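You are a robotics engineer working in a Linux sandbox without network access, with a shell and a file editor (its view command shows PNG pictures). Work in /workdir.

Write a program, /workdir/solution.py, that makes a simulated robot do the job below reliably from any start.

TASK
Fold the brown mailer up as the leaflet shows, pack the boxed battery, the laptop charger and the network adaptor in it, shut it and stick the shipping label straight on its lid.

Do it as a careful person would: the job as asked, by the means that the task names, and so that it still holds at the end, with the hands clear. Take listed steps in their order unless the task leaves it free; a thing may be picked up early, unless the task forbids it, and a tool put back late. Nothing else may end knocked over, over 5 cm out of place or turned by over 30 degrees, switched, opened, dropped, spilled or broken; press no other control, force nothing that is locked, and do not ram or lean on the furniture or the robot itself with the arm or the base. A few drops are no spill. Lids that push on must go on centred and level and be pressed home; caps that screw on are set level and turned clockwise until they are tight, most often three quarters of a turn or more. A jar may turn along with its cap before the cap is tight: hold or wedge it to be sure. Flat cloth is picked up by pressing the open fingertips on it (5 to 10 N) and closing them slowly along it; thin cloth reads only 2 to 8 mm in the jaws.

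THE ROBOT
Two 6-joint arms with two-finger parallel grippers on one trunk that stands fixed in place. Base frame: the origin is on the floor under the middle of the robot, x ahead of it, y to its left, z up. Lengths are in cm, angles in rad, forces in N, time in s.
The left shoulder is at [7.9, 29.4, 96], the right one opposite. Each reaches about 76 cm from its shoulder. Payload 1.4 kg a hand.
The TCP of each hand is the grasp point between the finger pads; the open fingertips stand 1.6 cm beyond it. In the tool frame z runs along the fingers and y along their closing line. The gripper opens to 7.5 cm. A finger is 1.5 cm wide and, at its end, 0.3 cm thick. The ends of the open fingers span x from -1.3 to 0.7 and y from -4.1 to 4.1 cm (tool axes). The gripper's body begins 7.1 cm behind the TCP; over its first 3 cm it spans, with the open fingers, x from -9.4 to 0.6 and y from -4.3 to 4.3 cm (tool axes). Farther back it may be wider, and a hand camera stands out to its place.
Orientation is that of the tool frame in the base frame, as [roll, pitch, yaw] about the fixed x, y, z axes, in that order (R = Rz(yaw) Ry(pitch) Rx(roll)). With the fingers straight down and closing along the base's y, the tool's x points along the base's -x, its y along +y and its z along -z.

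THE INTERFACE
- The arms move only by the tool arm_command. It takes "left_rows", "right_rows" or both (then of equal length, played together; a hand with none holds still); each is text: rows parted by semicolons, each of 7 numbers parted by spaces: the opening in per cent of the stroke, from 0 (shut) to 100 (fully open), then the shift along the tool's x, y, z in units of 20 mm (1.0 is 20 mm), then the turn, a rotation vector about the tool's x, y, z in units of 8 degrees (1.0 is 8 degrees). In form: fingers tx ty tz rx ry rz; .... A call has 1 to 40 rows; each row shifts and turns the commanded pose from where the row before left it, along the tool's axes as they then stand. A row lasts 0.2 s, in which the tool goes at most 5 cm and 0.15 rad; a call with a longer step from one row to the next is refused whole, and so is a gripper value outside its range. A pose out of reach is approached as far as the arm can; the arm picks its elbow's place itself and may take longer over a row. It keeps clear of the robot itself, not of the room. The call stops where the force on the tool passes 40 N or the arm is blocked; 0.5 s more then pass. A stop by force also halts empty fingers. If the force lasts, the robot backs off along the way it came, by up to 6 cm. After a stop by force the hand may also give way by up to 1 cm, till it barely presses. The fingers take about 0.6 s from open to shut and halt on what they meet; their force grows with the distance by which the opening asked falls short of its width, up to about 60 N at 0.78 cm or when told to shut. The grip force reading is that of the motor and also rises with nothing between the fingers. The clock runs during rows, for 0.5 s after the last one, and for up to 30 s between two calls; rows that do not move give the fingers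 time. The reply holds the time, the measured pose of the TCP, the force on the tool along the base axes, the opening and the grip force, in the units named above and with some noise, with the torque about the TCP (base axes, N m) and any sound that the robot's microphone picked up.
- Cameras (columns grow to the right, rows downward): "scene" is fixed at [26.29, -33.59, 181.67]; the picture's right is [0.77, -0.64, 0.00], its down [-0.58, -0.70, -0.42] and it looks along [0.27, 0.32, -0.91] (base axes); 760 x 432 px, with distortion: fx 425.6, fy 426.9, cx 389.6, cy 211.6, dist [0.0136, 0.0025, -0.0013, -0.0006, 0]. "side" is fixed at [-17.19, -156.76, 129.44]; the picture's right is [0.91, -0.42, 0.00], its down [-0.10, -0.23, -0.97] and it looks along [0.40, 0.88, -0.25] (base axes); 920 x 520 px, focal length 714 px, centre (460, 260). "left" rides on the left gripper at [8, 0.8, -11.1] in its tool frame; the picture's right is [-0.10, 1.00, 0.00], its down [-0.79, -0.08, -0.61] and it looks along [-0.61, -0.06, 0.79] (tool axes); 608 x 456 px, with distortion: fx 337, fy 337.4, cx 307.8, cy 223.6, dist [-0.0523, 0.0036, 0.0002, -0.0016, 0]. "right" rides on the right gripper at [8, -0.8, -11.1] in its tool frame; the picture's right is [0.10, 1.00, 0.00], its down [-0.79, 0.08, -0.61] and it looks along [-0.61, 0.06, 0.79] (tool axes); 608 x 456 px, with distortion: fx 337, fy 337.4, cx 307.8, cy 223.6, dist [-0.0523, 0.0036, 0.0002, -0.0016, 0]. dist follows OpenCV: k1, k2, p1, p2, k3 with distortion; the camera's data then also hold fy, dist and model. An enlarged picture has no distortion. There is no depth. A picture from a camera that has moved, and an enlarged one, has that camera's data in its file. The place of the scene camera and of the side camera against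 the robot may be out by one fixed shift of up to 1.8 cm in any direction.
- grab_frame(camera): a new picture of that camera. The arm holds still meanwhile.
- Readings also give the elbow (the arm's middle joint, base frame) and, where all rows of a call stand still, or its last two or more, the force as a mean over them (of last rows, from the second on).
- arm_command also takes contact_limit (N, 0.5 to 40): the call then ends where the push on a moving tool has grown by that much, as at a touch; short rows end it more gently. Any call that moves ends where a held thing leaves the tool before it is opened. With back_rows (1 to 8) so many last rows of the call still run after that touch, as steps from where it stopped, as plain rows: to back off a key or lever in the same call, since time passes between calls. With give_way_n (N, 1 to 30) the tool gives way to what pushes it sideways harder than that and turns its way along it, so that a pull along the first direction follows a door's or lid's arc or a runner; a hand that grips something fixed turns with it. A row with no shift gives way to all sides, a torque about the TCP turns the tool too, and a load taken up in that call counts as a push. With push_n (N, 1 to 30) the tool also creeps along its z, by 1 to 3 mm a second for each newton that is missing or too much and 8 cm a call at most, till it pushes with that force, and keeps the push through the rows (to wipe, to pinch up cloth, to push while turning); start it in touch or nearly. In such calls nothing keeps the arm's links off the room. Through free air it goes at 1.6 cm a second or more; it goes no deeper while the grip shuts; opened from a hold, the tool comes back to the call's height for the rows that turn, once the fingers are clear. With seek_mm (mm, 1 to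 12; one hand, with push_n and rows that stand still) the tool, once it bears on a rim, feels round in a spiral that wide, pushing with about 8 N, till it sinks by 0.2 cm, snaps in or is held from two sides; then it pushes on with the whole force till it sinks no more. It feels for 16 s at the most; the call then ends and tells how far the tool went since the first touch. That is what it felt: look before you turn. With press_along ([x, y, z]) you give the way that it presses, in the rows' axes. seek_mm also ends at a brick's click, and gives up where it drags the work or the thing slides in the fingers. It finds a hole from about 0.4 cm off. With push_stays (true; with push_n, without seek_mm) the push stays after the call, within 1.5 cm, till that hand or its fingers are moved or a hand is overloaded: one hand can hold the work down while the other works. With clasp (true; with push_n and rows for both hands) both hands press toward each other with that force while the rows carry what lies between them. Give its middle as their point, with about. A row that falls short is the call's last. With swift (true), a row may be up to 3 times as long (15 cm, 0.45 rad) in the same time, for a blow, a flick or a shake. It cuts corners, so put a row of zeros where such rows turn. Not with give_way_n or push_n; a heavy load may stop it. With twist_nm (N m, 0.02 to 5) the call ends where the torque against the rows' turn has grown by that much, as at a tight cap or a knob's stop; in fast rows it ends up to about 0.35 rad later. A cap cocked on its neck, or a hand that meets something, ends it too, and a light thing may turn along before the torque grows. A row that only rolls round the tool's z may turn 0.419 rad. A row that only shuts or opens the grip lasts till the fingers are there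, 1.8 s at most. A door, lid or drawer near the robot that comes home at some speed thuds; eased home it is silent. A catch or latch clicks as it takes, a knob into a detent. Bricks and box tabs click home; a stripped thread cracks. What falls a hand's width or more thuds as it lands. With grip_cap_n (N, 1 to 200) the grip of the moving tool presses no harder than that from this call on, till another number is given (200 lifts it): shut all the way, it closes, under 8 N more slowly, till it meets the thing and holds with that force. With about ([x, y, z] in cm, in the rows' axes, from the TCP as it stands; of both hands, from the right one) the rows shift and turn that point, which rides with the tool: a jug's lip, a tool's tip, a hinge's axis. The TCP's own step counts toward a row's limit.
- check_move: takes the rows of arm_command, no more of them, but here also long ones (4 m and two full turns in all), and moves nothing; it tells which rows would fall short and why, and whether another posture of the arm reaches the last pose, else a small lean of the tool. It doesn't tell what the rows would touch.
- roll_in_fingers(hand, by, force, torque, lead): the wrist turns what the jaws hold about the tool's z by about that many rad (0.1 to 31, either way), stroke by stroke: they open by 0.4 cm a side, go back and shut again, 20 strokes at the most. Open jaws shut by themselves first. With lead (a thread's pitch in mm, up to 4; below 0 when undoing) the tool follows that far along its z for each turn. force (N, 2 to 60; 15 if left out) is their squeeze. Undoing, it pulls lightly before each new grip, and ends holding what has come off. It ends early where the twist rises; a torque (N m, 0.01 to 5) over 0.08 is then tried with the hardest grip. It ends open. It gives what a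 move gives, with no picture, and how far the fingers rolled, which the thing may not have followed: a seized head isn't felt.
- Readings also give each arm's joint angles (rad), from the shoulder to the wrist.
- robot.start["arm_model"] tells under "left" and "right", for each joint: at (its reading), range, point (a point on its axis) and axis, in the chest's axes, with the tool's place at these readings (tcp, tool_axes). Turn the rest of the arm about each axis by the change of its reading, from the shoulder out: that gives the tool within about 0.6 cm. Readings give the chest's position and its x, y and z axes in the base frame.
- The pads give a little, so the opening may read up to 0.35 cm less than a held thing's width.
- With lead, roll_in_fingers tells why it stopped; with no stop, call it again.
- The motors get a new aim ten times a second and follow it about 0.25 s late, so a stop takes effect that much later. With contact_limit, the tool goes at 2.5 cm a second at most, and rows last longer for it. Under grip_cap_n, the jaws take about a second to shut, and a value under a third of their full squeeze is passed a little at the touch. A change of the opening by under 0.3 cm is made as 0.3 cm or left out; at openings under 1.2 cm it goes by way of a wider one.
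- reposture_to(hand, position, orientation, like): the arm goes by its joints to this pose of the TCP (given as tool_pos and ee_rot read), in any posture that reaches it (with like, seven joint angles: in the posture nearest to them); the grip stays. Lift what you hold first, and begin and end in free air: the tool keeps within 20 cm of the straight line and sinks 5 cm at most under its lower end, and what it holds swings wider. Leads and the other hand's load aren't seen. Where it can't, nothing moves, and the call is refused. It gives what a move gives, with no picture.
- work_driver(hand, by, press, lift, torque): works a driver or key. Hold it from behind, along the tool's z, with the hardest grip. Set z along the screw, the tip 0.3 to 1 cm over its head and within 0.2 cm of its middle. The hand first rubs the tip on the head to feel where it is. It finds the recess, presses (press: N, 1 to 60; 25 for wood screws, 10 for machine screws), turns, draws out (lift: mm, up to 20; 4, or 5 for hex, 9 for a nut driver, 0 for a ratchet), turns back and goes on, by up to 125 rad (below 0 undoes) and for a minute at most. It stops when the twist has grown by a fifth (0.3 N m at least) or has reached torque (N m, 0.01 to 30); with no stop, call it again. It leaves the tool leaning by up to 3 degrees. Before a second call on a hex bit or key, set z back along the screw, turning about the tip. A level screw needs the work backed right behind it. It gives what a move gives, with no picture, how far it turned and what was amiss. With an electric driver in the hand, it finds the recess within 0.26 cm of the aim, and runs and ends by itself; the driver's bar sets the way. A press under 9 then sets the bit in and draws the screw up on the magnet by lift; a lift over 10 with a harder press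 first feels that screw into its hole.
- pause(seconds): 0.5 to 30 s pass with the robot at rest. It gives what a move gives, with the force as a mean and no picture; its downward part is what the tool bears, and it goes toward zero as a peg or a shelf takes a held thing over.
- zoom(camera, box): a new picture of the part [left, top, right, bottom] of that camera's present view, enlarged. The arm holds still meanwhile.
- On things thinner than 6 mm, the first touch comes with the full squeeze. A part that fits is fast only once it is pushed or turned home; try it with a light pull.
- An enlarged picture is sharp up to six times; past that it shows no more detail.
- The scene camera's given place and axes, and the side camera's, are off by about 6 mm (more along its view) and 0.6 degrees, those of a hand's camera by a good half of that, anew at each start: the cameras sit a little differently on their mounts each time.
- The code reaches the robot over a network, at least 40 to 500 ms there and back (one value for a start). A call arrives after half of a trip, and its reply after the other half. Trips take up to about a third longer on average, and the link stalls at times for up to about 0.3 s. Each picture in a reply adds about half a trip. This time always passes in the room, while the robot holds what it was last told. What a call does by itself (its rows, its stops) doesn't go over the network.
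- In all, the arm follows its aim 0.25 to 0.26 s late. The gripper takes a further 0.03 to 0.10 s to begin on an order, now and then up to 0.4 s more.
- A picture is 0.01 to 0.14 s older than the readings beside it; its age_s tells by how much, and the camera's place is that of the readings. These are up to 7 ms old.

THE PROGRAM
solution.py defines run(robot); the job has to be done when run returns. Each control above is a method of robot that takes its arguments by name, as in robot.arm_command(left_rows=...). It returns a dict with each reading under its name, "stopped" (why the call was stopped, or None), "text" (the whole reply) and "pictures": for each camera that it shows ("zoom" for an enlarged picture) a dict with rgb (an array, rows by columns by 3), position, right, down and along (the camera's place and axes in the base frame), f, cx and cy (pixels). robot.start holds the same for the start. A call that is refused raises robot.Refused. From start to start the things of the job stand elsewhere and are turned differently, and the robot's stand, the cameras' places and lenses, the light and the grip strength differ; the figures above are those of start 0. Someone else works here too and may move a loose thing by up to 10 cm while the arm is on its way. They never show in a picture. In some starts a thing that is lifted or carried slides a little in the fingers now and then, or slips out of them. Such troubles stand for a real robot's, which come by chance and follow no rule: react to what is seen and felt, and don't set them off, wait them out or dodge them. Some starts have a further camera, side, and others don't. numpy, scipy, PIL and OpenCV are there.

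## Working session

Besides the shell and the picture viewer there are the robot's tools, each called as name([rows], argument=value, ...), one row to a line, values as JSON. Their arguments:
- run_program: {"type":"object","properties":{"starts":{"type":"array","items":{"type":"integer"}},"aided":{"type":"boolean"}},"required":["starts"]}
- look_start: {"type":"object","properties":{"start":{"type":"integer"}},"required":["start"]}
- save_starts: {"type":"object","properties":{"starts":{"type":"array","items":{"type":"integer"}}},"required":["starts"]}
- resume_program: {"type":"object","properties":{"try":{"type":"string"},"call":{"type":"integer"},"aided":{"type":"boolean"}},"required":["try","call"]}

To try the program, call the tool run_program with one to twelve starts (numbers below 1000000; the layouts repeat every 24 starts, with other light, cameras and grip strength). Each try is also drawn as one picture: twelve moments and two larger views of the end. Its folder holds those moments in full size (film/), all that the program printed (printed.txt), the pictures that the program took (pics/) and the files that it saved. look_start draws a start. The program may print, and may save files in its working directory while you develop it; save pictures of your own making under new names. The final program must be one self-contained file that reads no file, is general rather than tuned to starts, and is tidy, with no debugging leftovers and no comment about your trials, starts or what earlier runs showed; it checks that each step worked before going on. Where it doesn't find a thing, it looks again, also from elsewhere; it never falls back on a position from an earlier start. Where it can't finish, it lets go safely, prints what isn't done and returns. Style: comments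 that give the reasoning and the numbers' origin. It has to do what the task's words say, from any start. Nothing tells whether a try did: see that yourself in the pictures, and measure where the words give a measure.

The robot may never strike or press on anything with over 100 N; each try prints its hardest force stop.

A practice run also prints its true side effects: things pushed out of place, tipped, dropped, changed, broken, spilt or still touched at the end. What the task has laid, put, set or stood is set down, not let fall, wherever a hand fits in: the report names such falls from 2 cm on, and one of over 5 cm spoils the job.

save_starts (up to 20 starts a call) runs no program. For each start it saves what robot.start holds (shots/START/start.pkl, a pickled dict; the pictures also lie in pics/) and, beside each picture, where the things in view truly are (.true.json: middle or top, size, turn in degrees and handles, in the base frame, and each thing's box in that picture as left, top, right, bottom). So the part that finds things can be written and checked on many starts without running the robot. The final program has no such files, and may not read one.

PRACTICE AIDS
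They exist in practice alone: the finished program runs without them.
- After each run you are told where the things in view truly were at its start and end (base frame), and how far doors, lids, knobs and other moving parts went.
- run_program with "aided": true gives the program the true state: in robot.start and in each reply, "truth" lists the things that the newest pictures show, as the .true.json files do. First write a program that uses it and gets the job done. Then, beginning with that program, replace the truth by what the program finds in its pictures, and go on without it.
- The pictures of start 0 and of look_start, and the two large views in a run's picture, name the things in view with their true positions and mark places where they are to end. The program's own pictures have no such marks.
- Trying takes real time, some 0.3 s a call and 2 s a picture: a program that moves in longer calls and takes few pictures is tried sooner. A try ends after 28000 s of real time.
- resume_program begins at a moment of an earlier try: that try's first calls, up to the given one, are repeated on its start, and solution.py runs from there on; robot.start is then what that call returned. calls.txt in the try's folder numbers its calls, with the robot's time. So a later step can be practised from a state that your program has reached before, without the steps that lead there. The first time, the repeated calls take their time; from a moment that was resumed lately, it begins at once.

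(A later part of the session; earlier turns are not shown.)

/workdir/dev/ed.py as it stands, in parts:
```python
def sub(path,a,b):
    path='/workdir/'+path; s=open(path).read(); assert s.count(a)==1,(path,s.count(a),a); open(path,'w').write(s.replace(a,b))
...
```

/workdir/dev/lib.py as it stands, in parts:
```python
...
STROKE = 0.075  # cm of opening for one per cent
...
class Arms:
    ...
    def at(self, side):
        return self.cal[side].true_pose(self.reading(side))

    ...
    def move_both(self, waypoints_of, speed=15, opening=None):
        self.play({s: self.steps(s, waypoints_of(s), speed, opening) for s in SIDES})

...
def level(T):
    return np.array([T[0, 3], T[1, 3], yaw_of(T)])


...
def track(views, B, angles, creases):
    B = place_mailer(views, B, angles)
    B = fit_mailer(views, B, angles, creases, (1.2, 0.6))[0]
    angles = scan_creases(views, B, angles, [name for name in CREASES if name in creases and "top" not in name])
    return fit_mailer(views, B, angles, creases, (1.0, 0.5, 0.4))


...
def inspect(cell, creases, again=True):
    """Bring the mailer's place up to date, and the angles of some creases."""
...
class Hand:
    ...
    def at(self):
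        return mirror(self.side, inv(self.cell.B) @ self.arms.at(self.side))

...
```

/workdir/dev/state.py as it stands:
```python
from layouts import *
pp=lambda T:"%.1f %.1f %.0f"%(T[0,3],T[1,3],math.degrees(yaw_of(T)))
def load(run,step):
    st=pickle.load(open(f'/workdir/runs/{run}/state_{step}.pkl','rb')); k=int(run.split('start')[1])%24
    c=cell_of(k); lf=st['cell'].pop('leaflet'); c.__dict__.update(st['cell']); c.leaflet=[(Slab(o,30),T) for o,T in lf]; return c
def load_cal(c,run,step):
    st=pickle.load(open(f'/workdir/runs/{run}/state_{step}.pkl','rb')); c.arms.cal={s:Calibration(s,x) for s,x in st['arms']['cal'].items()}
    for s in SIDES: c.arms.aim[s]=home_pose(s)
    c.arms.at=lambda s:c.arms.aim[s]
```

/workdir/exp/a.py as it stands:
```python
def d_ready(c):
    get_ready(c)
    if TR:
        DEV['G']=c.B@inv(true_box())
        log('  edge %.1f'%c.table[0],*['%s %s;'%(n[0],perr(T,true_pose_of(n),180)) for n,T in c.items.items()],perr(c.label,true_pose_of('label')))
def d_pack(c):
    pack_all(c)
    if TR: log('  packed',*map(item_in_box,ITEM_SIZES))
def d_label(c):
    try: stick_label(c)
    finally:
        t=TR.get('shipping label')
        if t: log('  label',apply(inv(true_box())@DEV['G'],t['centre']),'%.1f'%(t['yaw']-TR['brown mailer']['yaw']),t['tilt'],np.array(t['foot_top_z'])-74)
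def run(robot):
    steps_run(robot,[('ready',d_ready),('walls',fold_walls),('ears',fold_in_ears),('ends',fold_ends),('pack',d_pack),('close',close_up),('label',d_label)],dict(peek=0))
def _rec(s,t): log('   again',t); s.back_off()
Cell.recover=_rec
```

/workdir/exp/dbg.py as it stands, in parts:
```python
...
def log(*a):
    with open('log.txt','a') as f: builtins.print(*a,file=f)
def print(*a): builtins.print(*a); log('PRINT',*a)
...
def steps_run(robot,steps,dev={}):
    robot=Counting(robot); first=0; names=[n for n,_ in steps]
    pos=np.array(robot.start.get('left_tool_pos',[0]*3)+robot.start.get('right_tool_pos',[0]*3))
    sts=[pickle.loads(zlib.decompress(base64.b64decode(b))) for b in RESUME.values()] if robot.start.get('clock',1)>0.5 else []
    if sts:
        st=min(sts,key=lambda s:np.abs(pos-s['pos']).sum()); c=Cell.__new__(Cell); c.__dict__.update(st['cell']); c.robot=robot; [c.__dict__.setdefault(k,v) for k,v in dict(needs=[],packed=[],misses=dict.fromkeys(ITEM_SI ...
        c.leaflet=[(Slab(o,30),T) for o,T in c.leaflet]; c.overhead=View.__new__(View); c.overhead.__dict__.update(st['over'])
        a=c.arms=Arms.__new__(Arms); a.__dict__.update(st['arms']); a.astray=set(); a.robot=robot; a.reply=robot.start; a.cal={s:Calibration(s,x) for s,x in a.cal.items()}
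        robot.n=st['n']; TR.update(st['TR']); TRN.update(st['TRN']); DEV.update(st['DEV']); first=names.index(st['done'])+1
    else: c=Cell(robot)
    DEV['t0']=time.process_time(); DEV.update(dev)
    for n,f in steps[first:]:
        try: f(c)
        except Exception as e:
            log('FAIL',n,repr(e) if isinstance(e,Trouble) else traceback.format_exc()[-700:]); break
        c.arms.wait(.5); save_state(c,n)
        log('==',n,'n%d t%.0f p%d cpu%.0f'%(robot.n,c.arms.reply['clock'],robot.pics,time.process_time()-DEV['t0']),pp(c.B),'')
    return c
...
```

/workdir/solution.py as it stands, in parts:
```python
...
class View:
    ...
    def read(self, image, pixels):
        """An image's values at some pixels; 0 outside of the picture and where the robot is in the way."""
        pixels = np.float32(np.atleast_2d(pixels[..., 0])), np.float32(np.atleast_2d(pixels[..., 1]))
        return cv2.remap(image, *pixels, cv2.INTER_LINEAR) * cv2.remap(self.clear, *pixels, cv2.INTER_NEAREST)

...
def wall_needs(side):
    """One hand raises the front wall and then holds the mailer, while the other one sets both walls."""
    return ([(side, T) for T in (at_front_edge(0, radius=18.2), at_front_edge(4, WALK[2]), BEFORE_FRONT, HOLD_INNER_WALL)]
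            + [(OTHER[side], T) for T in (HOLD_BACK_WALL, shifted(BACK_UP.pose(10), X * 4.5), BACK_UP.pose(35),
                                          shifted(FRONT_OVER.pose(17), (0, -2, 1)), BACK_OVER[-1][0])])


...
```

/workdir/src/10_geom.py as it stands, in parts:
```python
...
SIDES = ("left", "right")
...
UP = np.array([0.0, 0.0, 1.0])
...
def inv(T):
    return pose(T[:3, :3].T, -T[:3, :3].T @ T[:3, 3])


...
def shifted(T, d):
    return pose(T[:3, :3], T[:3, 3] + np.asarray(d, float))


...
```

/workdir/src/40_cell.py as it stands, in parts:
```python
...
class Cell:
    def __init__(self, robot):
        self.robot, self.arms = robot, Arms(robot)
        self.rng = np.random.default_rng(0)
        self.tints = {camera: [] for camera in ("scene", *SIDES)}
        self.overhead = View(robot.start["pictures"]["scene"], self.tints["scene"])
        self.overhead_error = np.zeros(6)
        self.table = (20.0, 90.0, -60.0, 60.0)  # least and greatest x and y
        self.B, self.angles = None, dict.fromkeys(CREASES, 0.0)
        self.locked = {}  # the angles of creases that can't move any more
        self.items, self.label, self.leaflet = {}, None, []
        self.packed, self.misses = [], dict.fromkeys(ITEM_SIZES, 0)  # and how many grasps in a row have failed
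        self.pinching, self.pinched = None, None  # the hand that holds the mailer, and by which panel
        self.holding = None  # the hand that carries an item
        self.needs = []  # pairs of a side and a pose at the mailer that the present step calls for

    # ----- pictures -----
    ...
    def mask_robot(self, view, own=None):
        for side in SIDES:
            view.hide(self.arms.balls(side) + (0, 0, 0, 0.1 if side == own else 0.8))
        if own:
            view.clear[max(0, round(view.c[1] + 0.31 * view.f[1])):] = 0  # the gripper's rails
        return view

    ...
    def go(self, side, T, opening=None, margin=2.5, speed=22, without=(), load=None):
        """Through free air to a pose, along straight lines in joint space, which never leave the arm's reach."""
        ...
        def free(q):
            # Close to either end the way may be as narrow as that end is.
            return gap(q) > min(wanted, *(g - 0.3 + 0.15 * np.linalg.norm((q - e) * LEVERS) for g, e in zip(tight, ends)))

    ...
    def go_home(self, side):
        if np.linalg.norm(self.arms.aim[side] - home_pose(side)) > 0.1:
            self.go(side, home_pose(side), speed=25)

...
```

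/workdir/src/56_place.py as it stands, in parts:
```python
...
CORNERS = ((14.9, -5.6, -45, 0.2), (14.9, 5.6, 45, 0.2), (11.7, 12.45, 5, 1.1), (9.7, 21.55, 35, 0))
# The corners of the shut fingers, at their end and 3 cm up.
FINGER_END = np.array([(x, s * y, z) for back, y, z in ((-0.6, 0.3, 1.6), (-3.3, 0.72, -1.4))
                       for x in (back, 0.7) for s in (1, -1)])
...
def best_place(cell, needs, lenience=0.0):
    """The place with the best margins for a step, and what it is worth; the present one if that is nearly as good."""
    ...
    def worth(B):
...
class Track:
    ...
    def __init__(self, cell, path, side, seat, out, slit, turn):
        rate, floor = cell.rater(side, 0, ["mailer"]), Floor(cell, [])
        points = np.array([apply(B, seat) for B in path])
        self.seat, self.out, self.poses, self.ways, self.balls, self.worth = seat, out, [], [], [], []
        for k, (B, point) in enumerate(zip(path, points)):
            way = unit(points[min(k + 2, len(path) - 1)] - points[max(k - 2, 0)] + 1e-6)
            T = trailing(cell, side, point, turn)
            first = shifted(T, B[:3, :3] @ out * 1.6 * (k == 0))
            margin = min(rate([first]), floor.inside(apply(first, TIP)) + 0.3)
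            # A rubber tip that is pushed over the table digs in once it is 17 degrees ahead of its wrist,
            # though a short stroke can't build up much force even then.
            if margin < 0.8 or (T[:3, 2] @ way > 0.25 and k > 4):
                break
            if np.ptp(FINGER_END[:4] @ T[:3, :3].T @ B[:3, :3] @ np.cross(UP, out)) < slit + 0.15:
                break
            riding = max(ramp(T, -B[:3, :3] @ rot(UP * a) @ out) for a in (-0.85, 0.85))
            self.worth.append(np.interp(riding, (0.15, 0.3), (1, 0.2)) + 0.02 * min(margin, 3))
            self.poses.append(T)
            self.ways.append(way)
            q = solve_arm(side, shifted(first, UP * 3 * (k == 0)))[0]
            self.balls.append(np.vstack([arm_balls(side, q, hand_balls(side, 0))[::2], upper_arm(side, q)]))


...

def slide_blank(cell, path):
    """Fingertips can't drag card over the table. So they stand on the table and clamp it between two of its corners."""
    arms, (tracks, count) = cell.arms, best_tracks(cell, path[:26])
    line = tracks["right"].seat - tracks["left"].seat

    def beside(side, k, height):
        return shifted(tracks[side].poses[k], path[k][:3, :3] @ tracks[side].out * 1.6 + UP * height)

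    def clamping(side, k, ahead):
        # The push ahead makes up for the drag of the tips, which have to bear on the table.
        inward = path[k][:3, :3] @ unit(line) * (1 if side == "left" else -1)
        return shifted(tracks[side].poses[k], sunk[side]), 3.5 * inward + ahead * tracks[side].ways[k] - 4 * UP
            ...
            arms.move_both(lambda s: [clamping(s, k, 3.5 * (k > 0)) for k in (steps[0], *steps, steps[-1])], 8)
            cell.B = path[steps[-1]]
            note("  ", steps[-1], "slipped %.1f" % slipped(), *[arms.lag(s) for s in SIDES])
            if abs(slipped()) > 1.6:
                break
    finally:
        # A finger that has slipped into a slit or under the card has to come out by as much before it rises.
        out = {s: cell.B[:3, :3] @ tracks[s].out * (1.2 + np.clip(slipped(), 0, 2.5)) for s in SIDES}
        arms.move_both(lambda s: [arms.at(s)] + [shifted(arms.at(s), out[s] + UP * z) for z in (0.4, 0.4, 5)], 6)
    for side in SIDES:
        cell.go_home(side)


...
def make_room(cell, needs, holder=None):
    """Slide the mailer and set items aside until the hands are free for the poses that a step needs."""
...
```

View /workdir/pics/sheet.png

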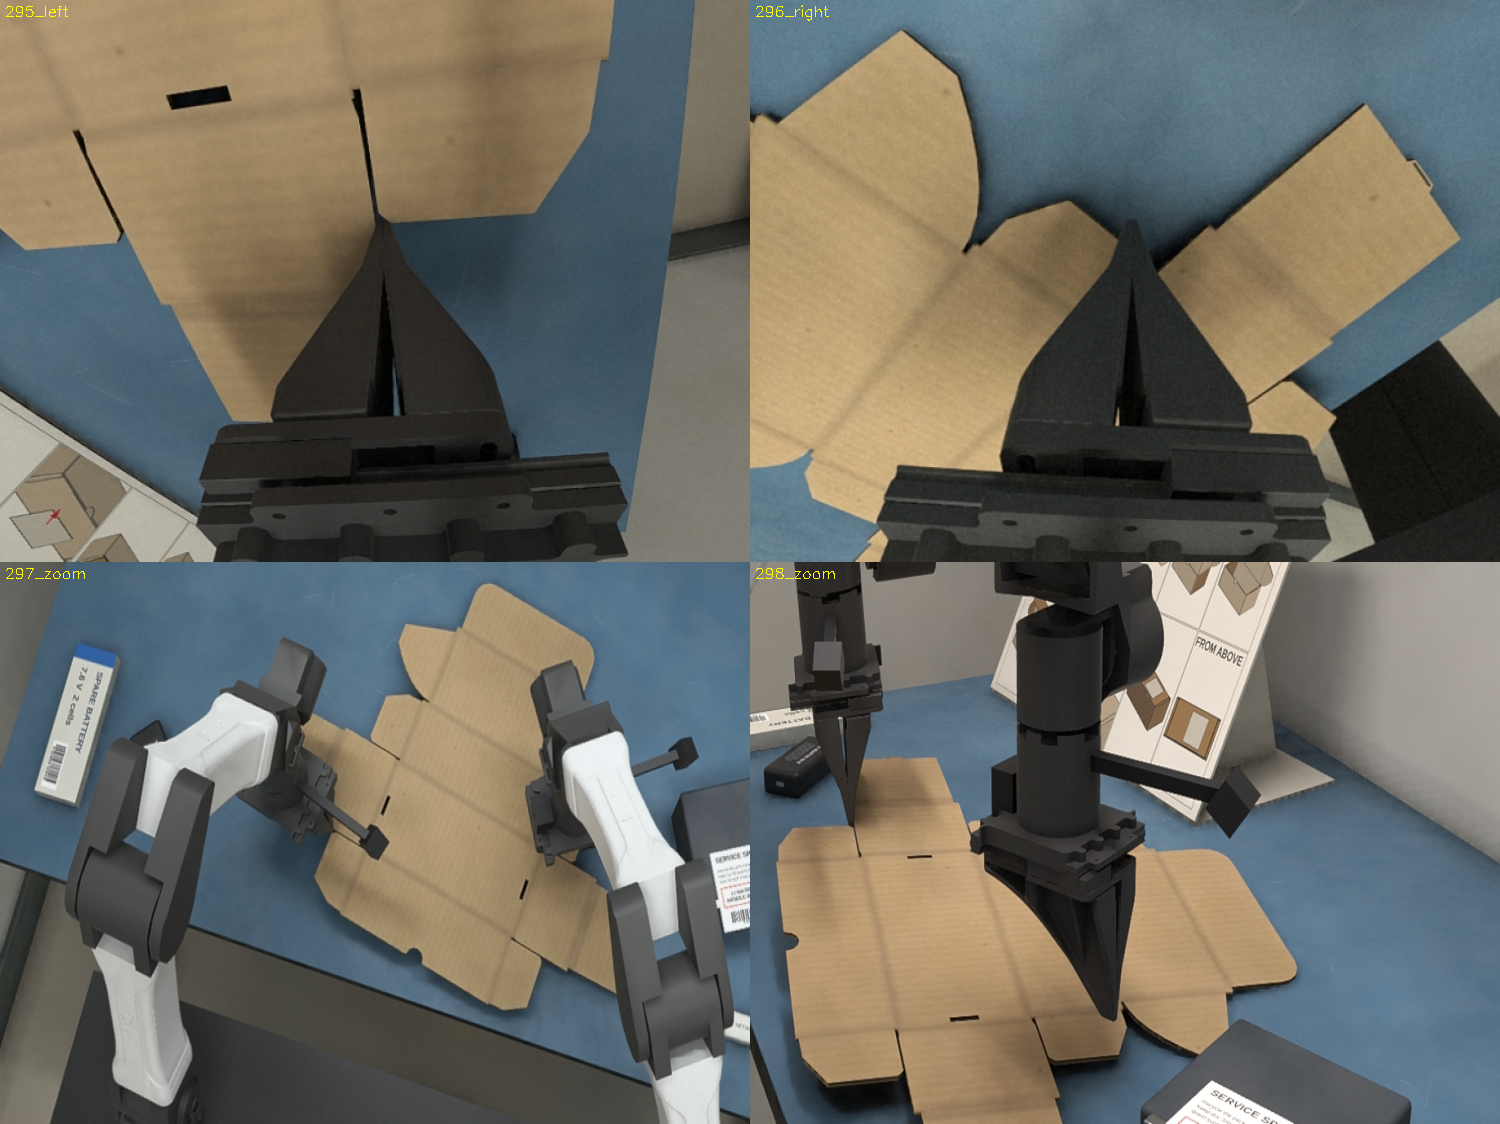

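```bash
cd /workdir; cat > /tmp/e.py <<'E'
from ed import sub
sub('src/56_place.py','''# The corners of the shut fingers, at their end and 3 cm up.
''','''# The mouth of a slit can pinch the fingertips too. So they slide the blank this far open, and shut to come free.
SLACK = 0.45 / STROKE
# The corners of the shut fingers, at their end and 3 cm up.
''')
sub('src/56_place.py','''        self.seat, self.out, self.poses, self.ways, self.balls, self.worth = seat, out, [], [], [], []
''','''        self.seat, self.out, self.poses, self.ways, self.balls, self.worth = seat, out, [], [], [], []
        self.hold = (side, *seat, turn)
        trust = 0.5 ** cell.poor_holds.count(self.hold)
''')
sub('src/56_place.py','''            self.worth.append(np.interp(riding, (0.15, 0.3), (1, 0.2)) + 0.02 * min(margin, 3))
''','''            self.worth.append(trust * (np.interp(riding, (0.15, 0.3), (1, 0.2)) + 0.02 * min(margin, 3)))
''')
sub('src/56_place.py','''    for side in SIDES:
        cell.go(side, beside(side, 0, 4), 0)
''','''    # These holds count as poor ones until the blank is seen where it was to go.
    cell.poor_holds += [track.hold for track in tracks.values()]
    for side in SIDES:
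        cell.go(side, beside(side, 0, 4), SLACK)
''')
sub('src/56_place.py','''        arms.move_both(lambda s: [arms.at(s)] + [shifted(arms.at(s), out[s] + UP * z) for z in (0.4, 0.4, 5)], 6)
    for side in SIDES:
        cell.go_home(side)
''','''        arms.move_both(lambda s: [arms.at(s)] + [(arms.at(s), None, 0)] * 4
                       + [shifted(arms.at(s), out[s] + UP * z) for z in (0.4, 0.4, 5)], 6)
    for side in SIDES:
        cell.go_home(side)
    planned = cell.B
    inspect(cell, [])
    if np.linalg.norm(level(inv(planned) @ cell.B) * (1, 1, 15)) < 4:
        del cell.poor_holds[-2:]
''')
sub('src/56_place.py','''                slide_blank(cell, path)
            elif cell.angles["lid"] > 85:
''','''                slide_blank(cell, path)
                continue
            if cell.angles["lid"] > 85:
''')
sub('src/40_cell.py','''        self.holding = None  # the hand that carries an item
''','''        self.holding = None  # the hand that carries an item
        self.poor_holds = []  # the holds by which the blank did not slide as planned
''')
E
cd dev; PYTHONPATH=. python3 /tmp/e.py; cd ..; sed -i 's/dict(needs=\[\],packed=\[\],/dict(needs=[],packed=[],poor_holds=[],/' exp/dbg.py; grep -n "def load" -A12 dev/state.py | cut -c1-260; grep -n "def fold_walls" -A22 src/60_fold.py; grep -n "def level" -A4 src/10_geom.py
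```

```text
3:def load(run,step):
4-    st=pickle.load(open(f'/workdir/runs/{run}/state_{step}.pkl','rb')); k=int(run.split('start')[1])%24
5-    c=cell_of(k); lf=st['cell'].pop('leaflet'); c.__dict__.update(st['cell']); c.leaflet=[(Slab(o,30),T) for o,T in lf]; return c
6:def load_cal(c,run,step):
7-    st=pickle.load(open(f'/workdir/runs/{run}/state_{step}.pkl','rb')); c.arms.cal={s:Calibration(s,x) for s,x in st['arms']['cal'].items()}
8-    for s in SIDES: c.arms.aim[s]=home_pose(s)
9-    c.arms.at=lambda s:c.arms.aim[s]
184:def fold_walls(cell):
185-    hand = Hand(cell, max(SIDES, key=lambda side: best_place(cell, wall_needs(side))[1]))
186-    make_room(cell, wall_needs(hand.side))
187-    fold_until(cell, "raise the front wall", dict(front=28, back=7), ["lid"], lambda n: raise_front(cell, hand, n))
188-    fold_until(cell, "set the back wall", dict(back=66, lid=-20), ["flap", "left back ear", "right back ear"],
189-               lambda _: overbend_back(cell, hand.other))
190-    fold_until(cell, "set the front wall", dict(front=70), [], lambda _: overbend_front(cell, hand.other))
191-    hand.leave(UP * 4)
192-
193-
194-# ---------------------------------------------------------------------------
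195-# Leaflet steps 3 to 5: ears, outer walls, inner walls. One hand holds the
196-# mailer by its front wall or by its lid, which also keeps that wall upright.
197-# ---------------------------------------------------------------------------
198-END_PARTS = ("outer", "top", "inner", "front ear", "back ear")
199-WAY_OFF = {"front": (1, -0.5, 6), "lid": (9.5, 0, 1.5)}
200-
201-
202-def on_front_wall(angle):
203-    return tool(on_panel("front", (6, -9.1, 0), {"front": angle}), rot(X * rad(90 - angle)) @ axes(-20, 0, 90))
204-
205-
206-def on_lid(lid, back=89):
```

```bash
cd /workdir; cat > exp/s.py <<'E'
def d_room(c):
    side=max(SIDES,key=lambda side:best_place(c,wall_needs(side))[1]); make_room(c,wall_needs(side)); log('  poor',c.poor_holds)
def run(robot):
    steps_run(robot,[('ready',d_ready),('room',d_room)],dict(peek=0))
E
python3 build.py exp/dbg.py exp/trk.py exp/a.py exp/s.py && python3 -c "import ast;ast.parse(open('solution.py').read());print('ok')"; timeout 100 dev/py /tmp/v3.py 1 17 11; sed -n '/^def slide_blank/,/^def slide_by_wall/p' src/56_place.py
```

```text
ok
17 175_start161 0 12/12
11 175_start155 0 12/37N 26/26
def slide_blank(cell, path):
    """Fingertips can't drag card over the table. So they stand on the table and clamp it between two of its corners."""
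    arms, (tracks, count) = cell.arms, best_tracks(cell, path[:26])
    line = tracks["right"].seat - tracks["left"].seat

    def beside(side, k, height):
        return shifted(tracks[side].poses[k], path[k][:3, :3] @ tracks[side].out * 1.6 + UP * height)

    def clamping(side, k, ahead):
        # The push ahead makes up for the drag of the tips, which have to bear on the table.
        inward = path[k][:3, :3] @ unit(line) * (1 if side == "left" else -1)
        return shifted(tracks[side].poses[k], sunk[side]), 3.5 * inward + ahead * tracks[side].ways[k] - 4 * UP

    def slipped():
        return np.linalg.norm(line) - np.linalg.norm(apply(arms.at("right"), TIP) - apply(arms.at("left"), TIP))

    # These holds count as poor ones until the blank is seen where it was to go.
    cell.poor_holds += [track.hold for track in tracks.values()]
    for side in SIDES:
        cell.go(side, beside(side, 0, 4), SLACK)
    arms.move_both(lambda s: [beside(s, 0, 1)], 5)
    level_push = {s: arms.settle(s) * (1, 1, 0) for s in SIDES}
    arms.move_both(lambda s: [(beside(s, 0, 0), level_push[s] - UP * force) for force in (0, 6)], 5)
    [say(Hand(cell, s), "down") for s in SIDES]
    # The arms are stiff up and down, so a few millimetres of error in the table's height would undo that push.
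    sunk = {s: -UP * arms.lag(s)[2] for s in SIDES}
    try:
        for steps in np.array_split(range(count), math.ceil(count / 7)):
            arms.move_both(lambda s: [clamping(s, k, 3.5 * (k > 0)) for k in (steps[0], *steps, steps[-1])], 8)
            cell.B = path[steps[-1]]
            note("  ", steps[-1], "slipped %.1f" % slipped(), *[arms.lag(s) for s in SIDES])
            if abs(slipped()) > 1.6:
                break
    finally:
        # A finger that has slipped into a slit or under the card has to come out by as much before it rises.
        out = {s: cell.B[:3, :3] @ tracks[s].out * (1.2 + np.clip(slipped(), 0, 2.5)) for s in SIDES}
        arms.move_both(lambda s: [arms.at(s)] + [(arms.at(s), None, 0)] * 4
                       + [shifted(arms.at(s), out[s] + UP * z) for z in (0.4, 0.4, 5)], 6)
    for side in SIDES:
        cell.go_home(side)
    planned = cell.B
    inspect(cell, [])
    if np.linalg.norm(level(inv(planned) @ cell.B) * (1, 1, 15)) < 4:
        del cell.poor_holds[-2:]


def slide_by_wall(cell, path, side):
```

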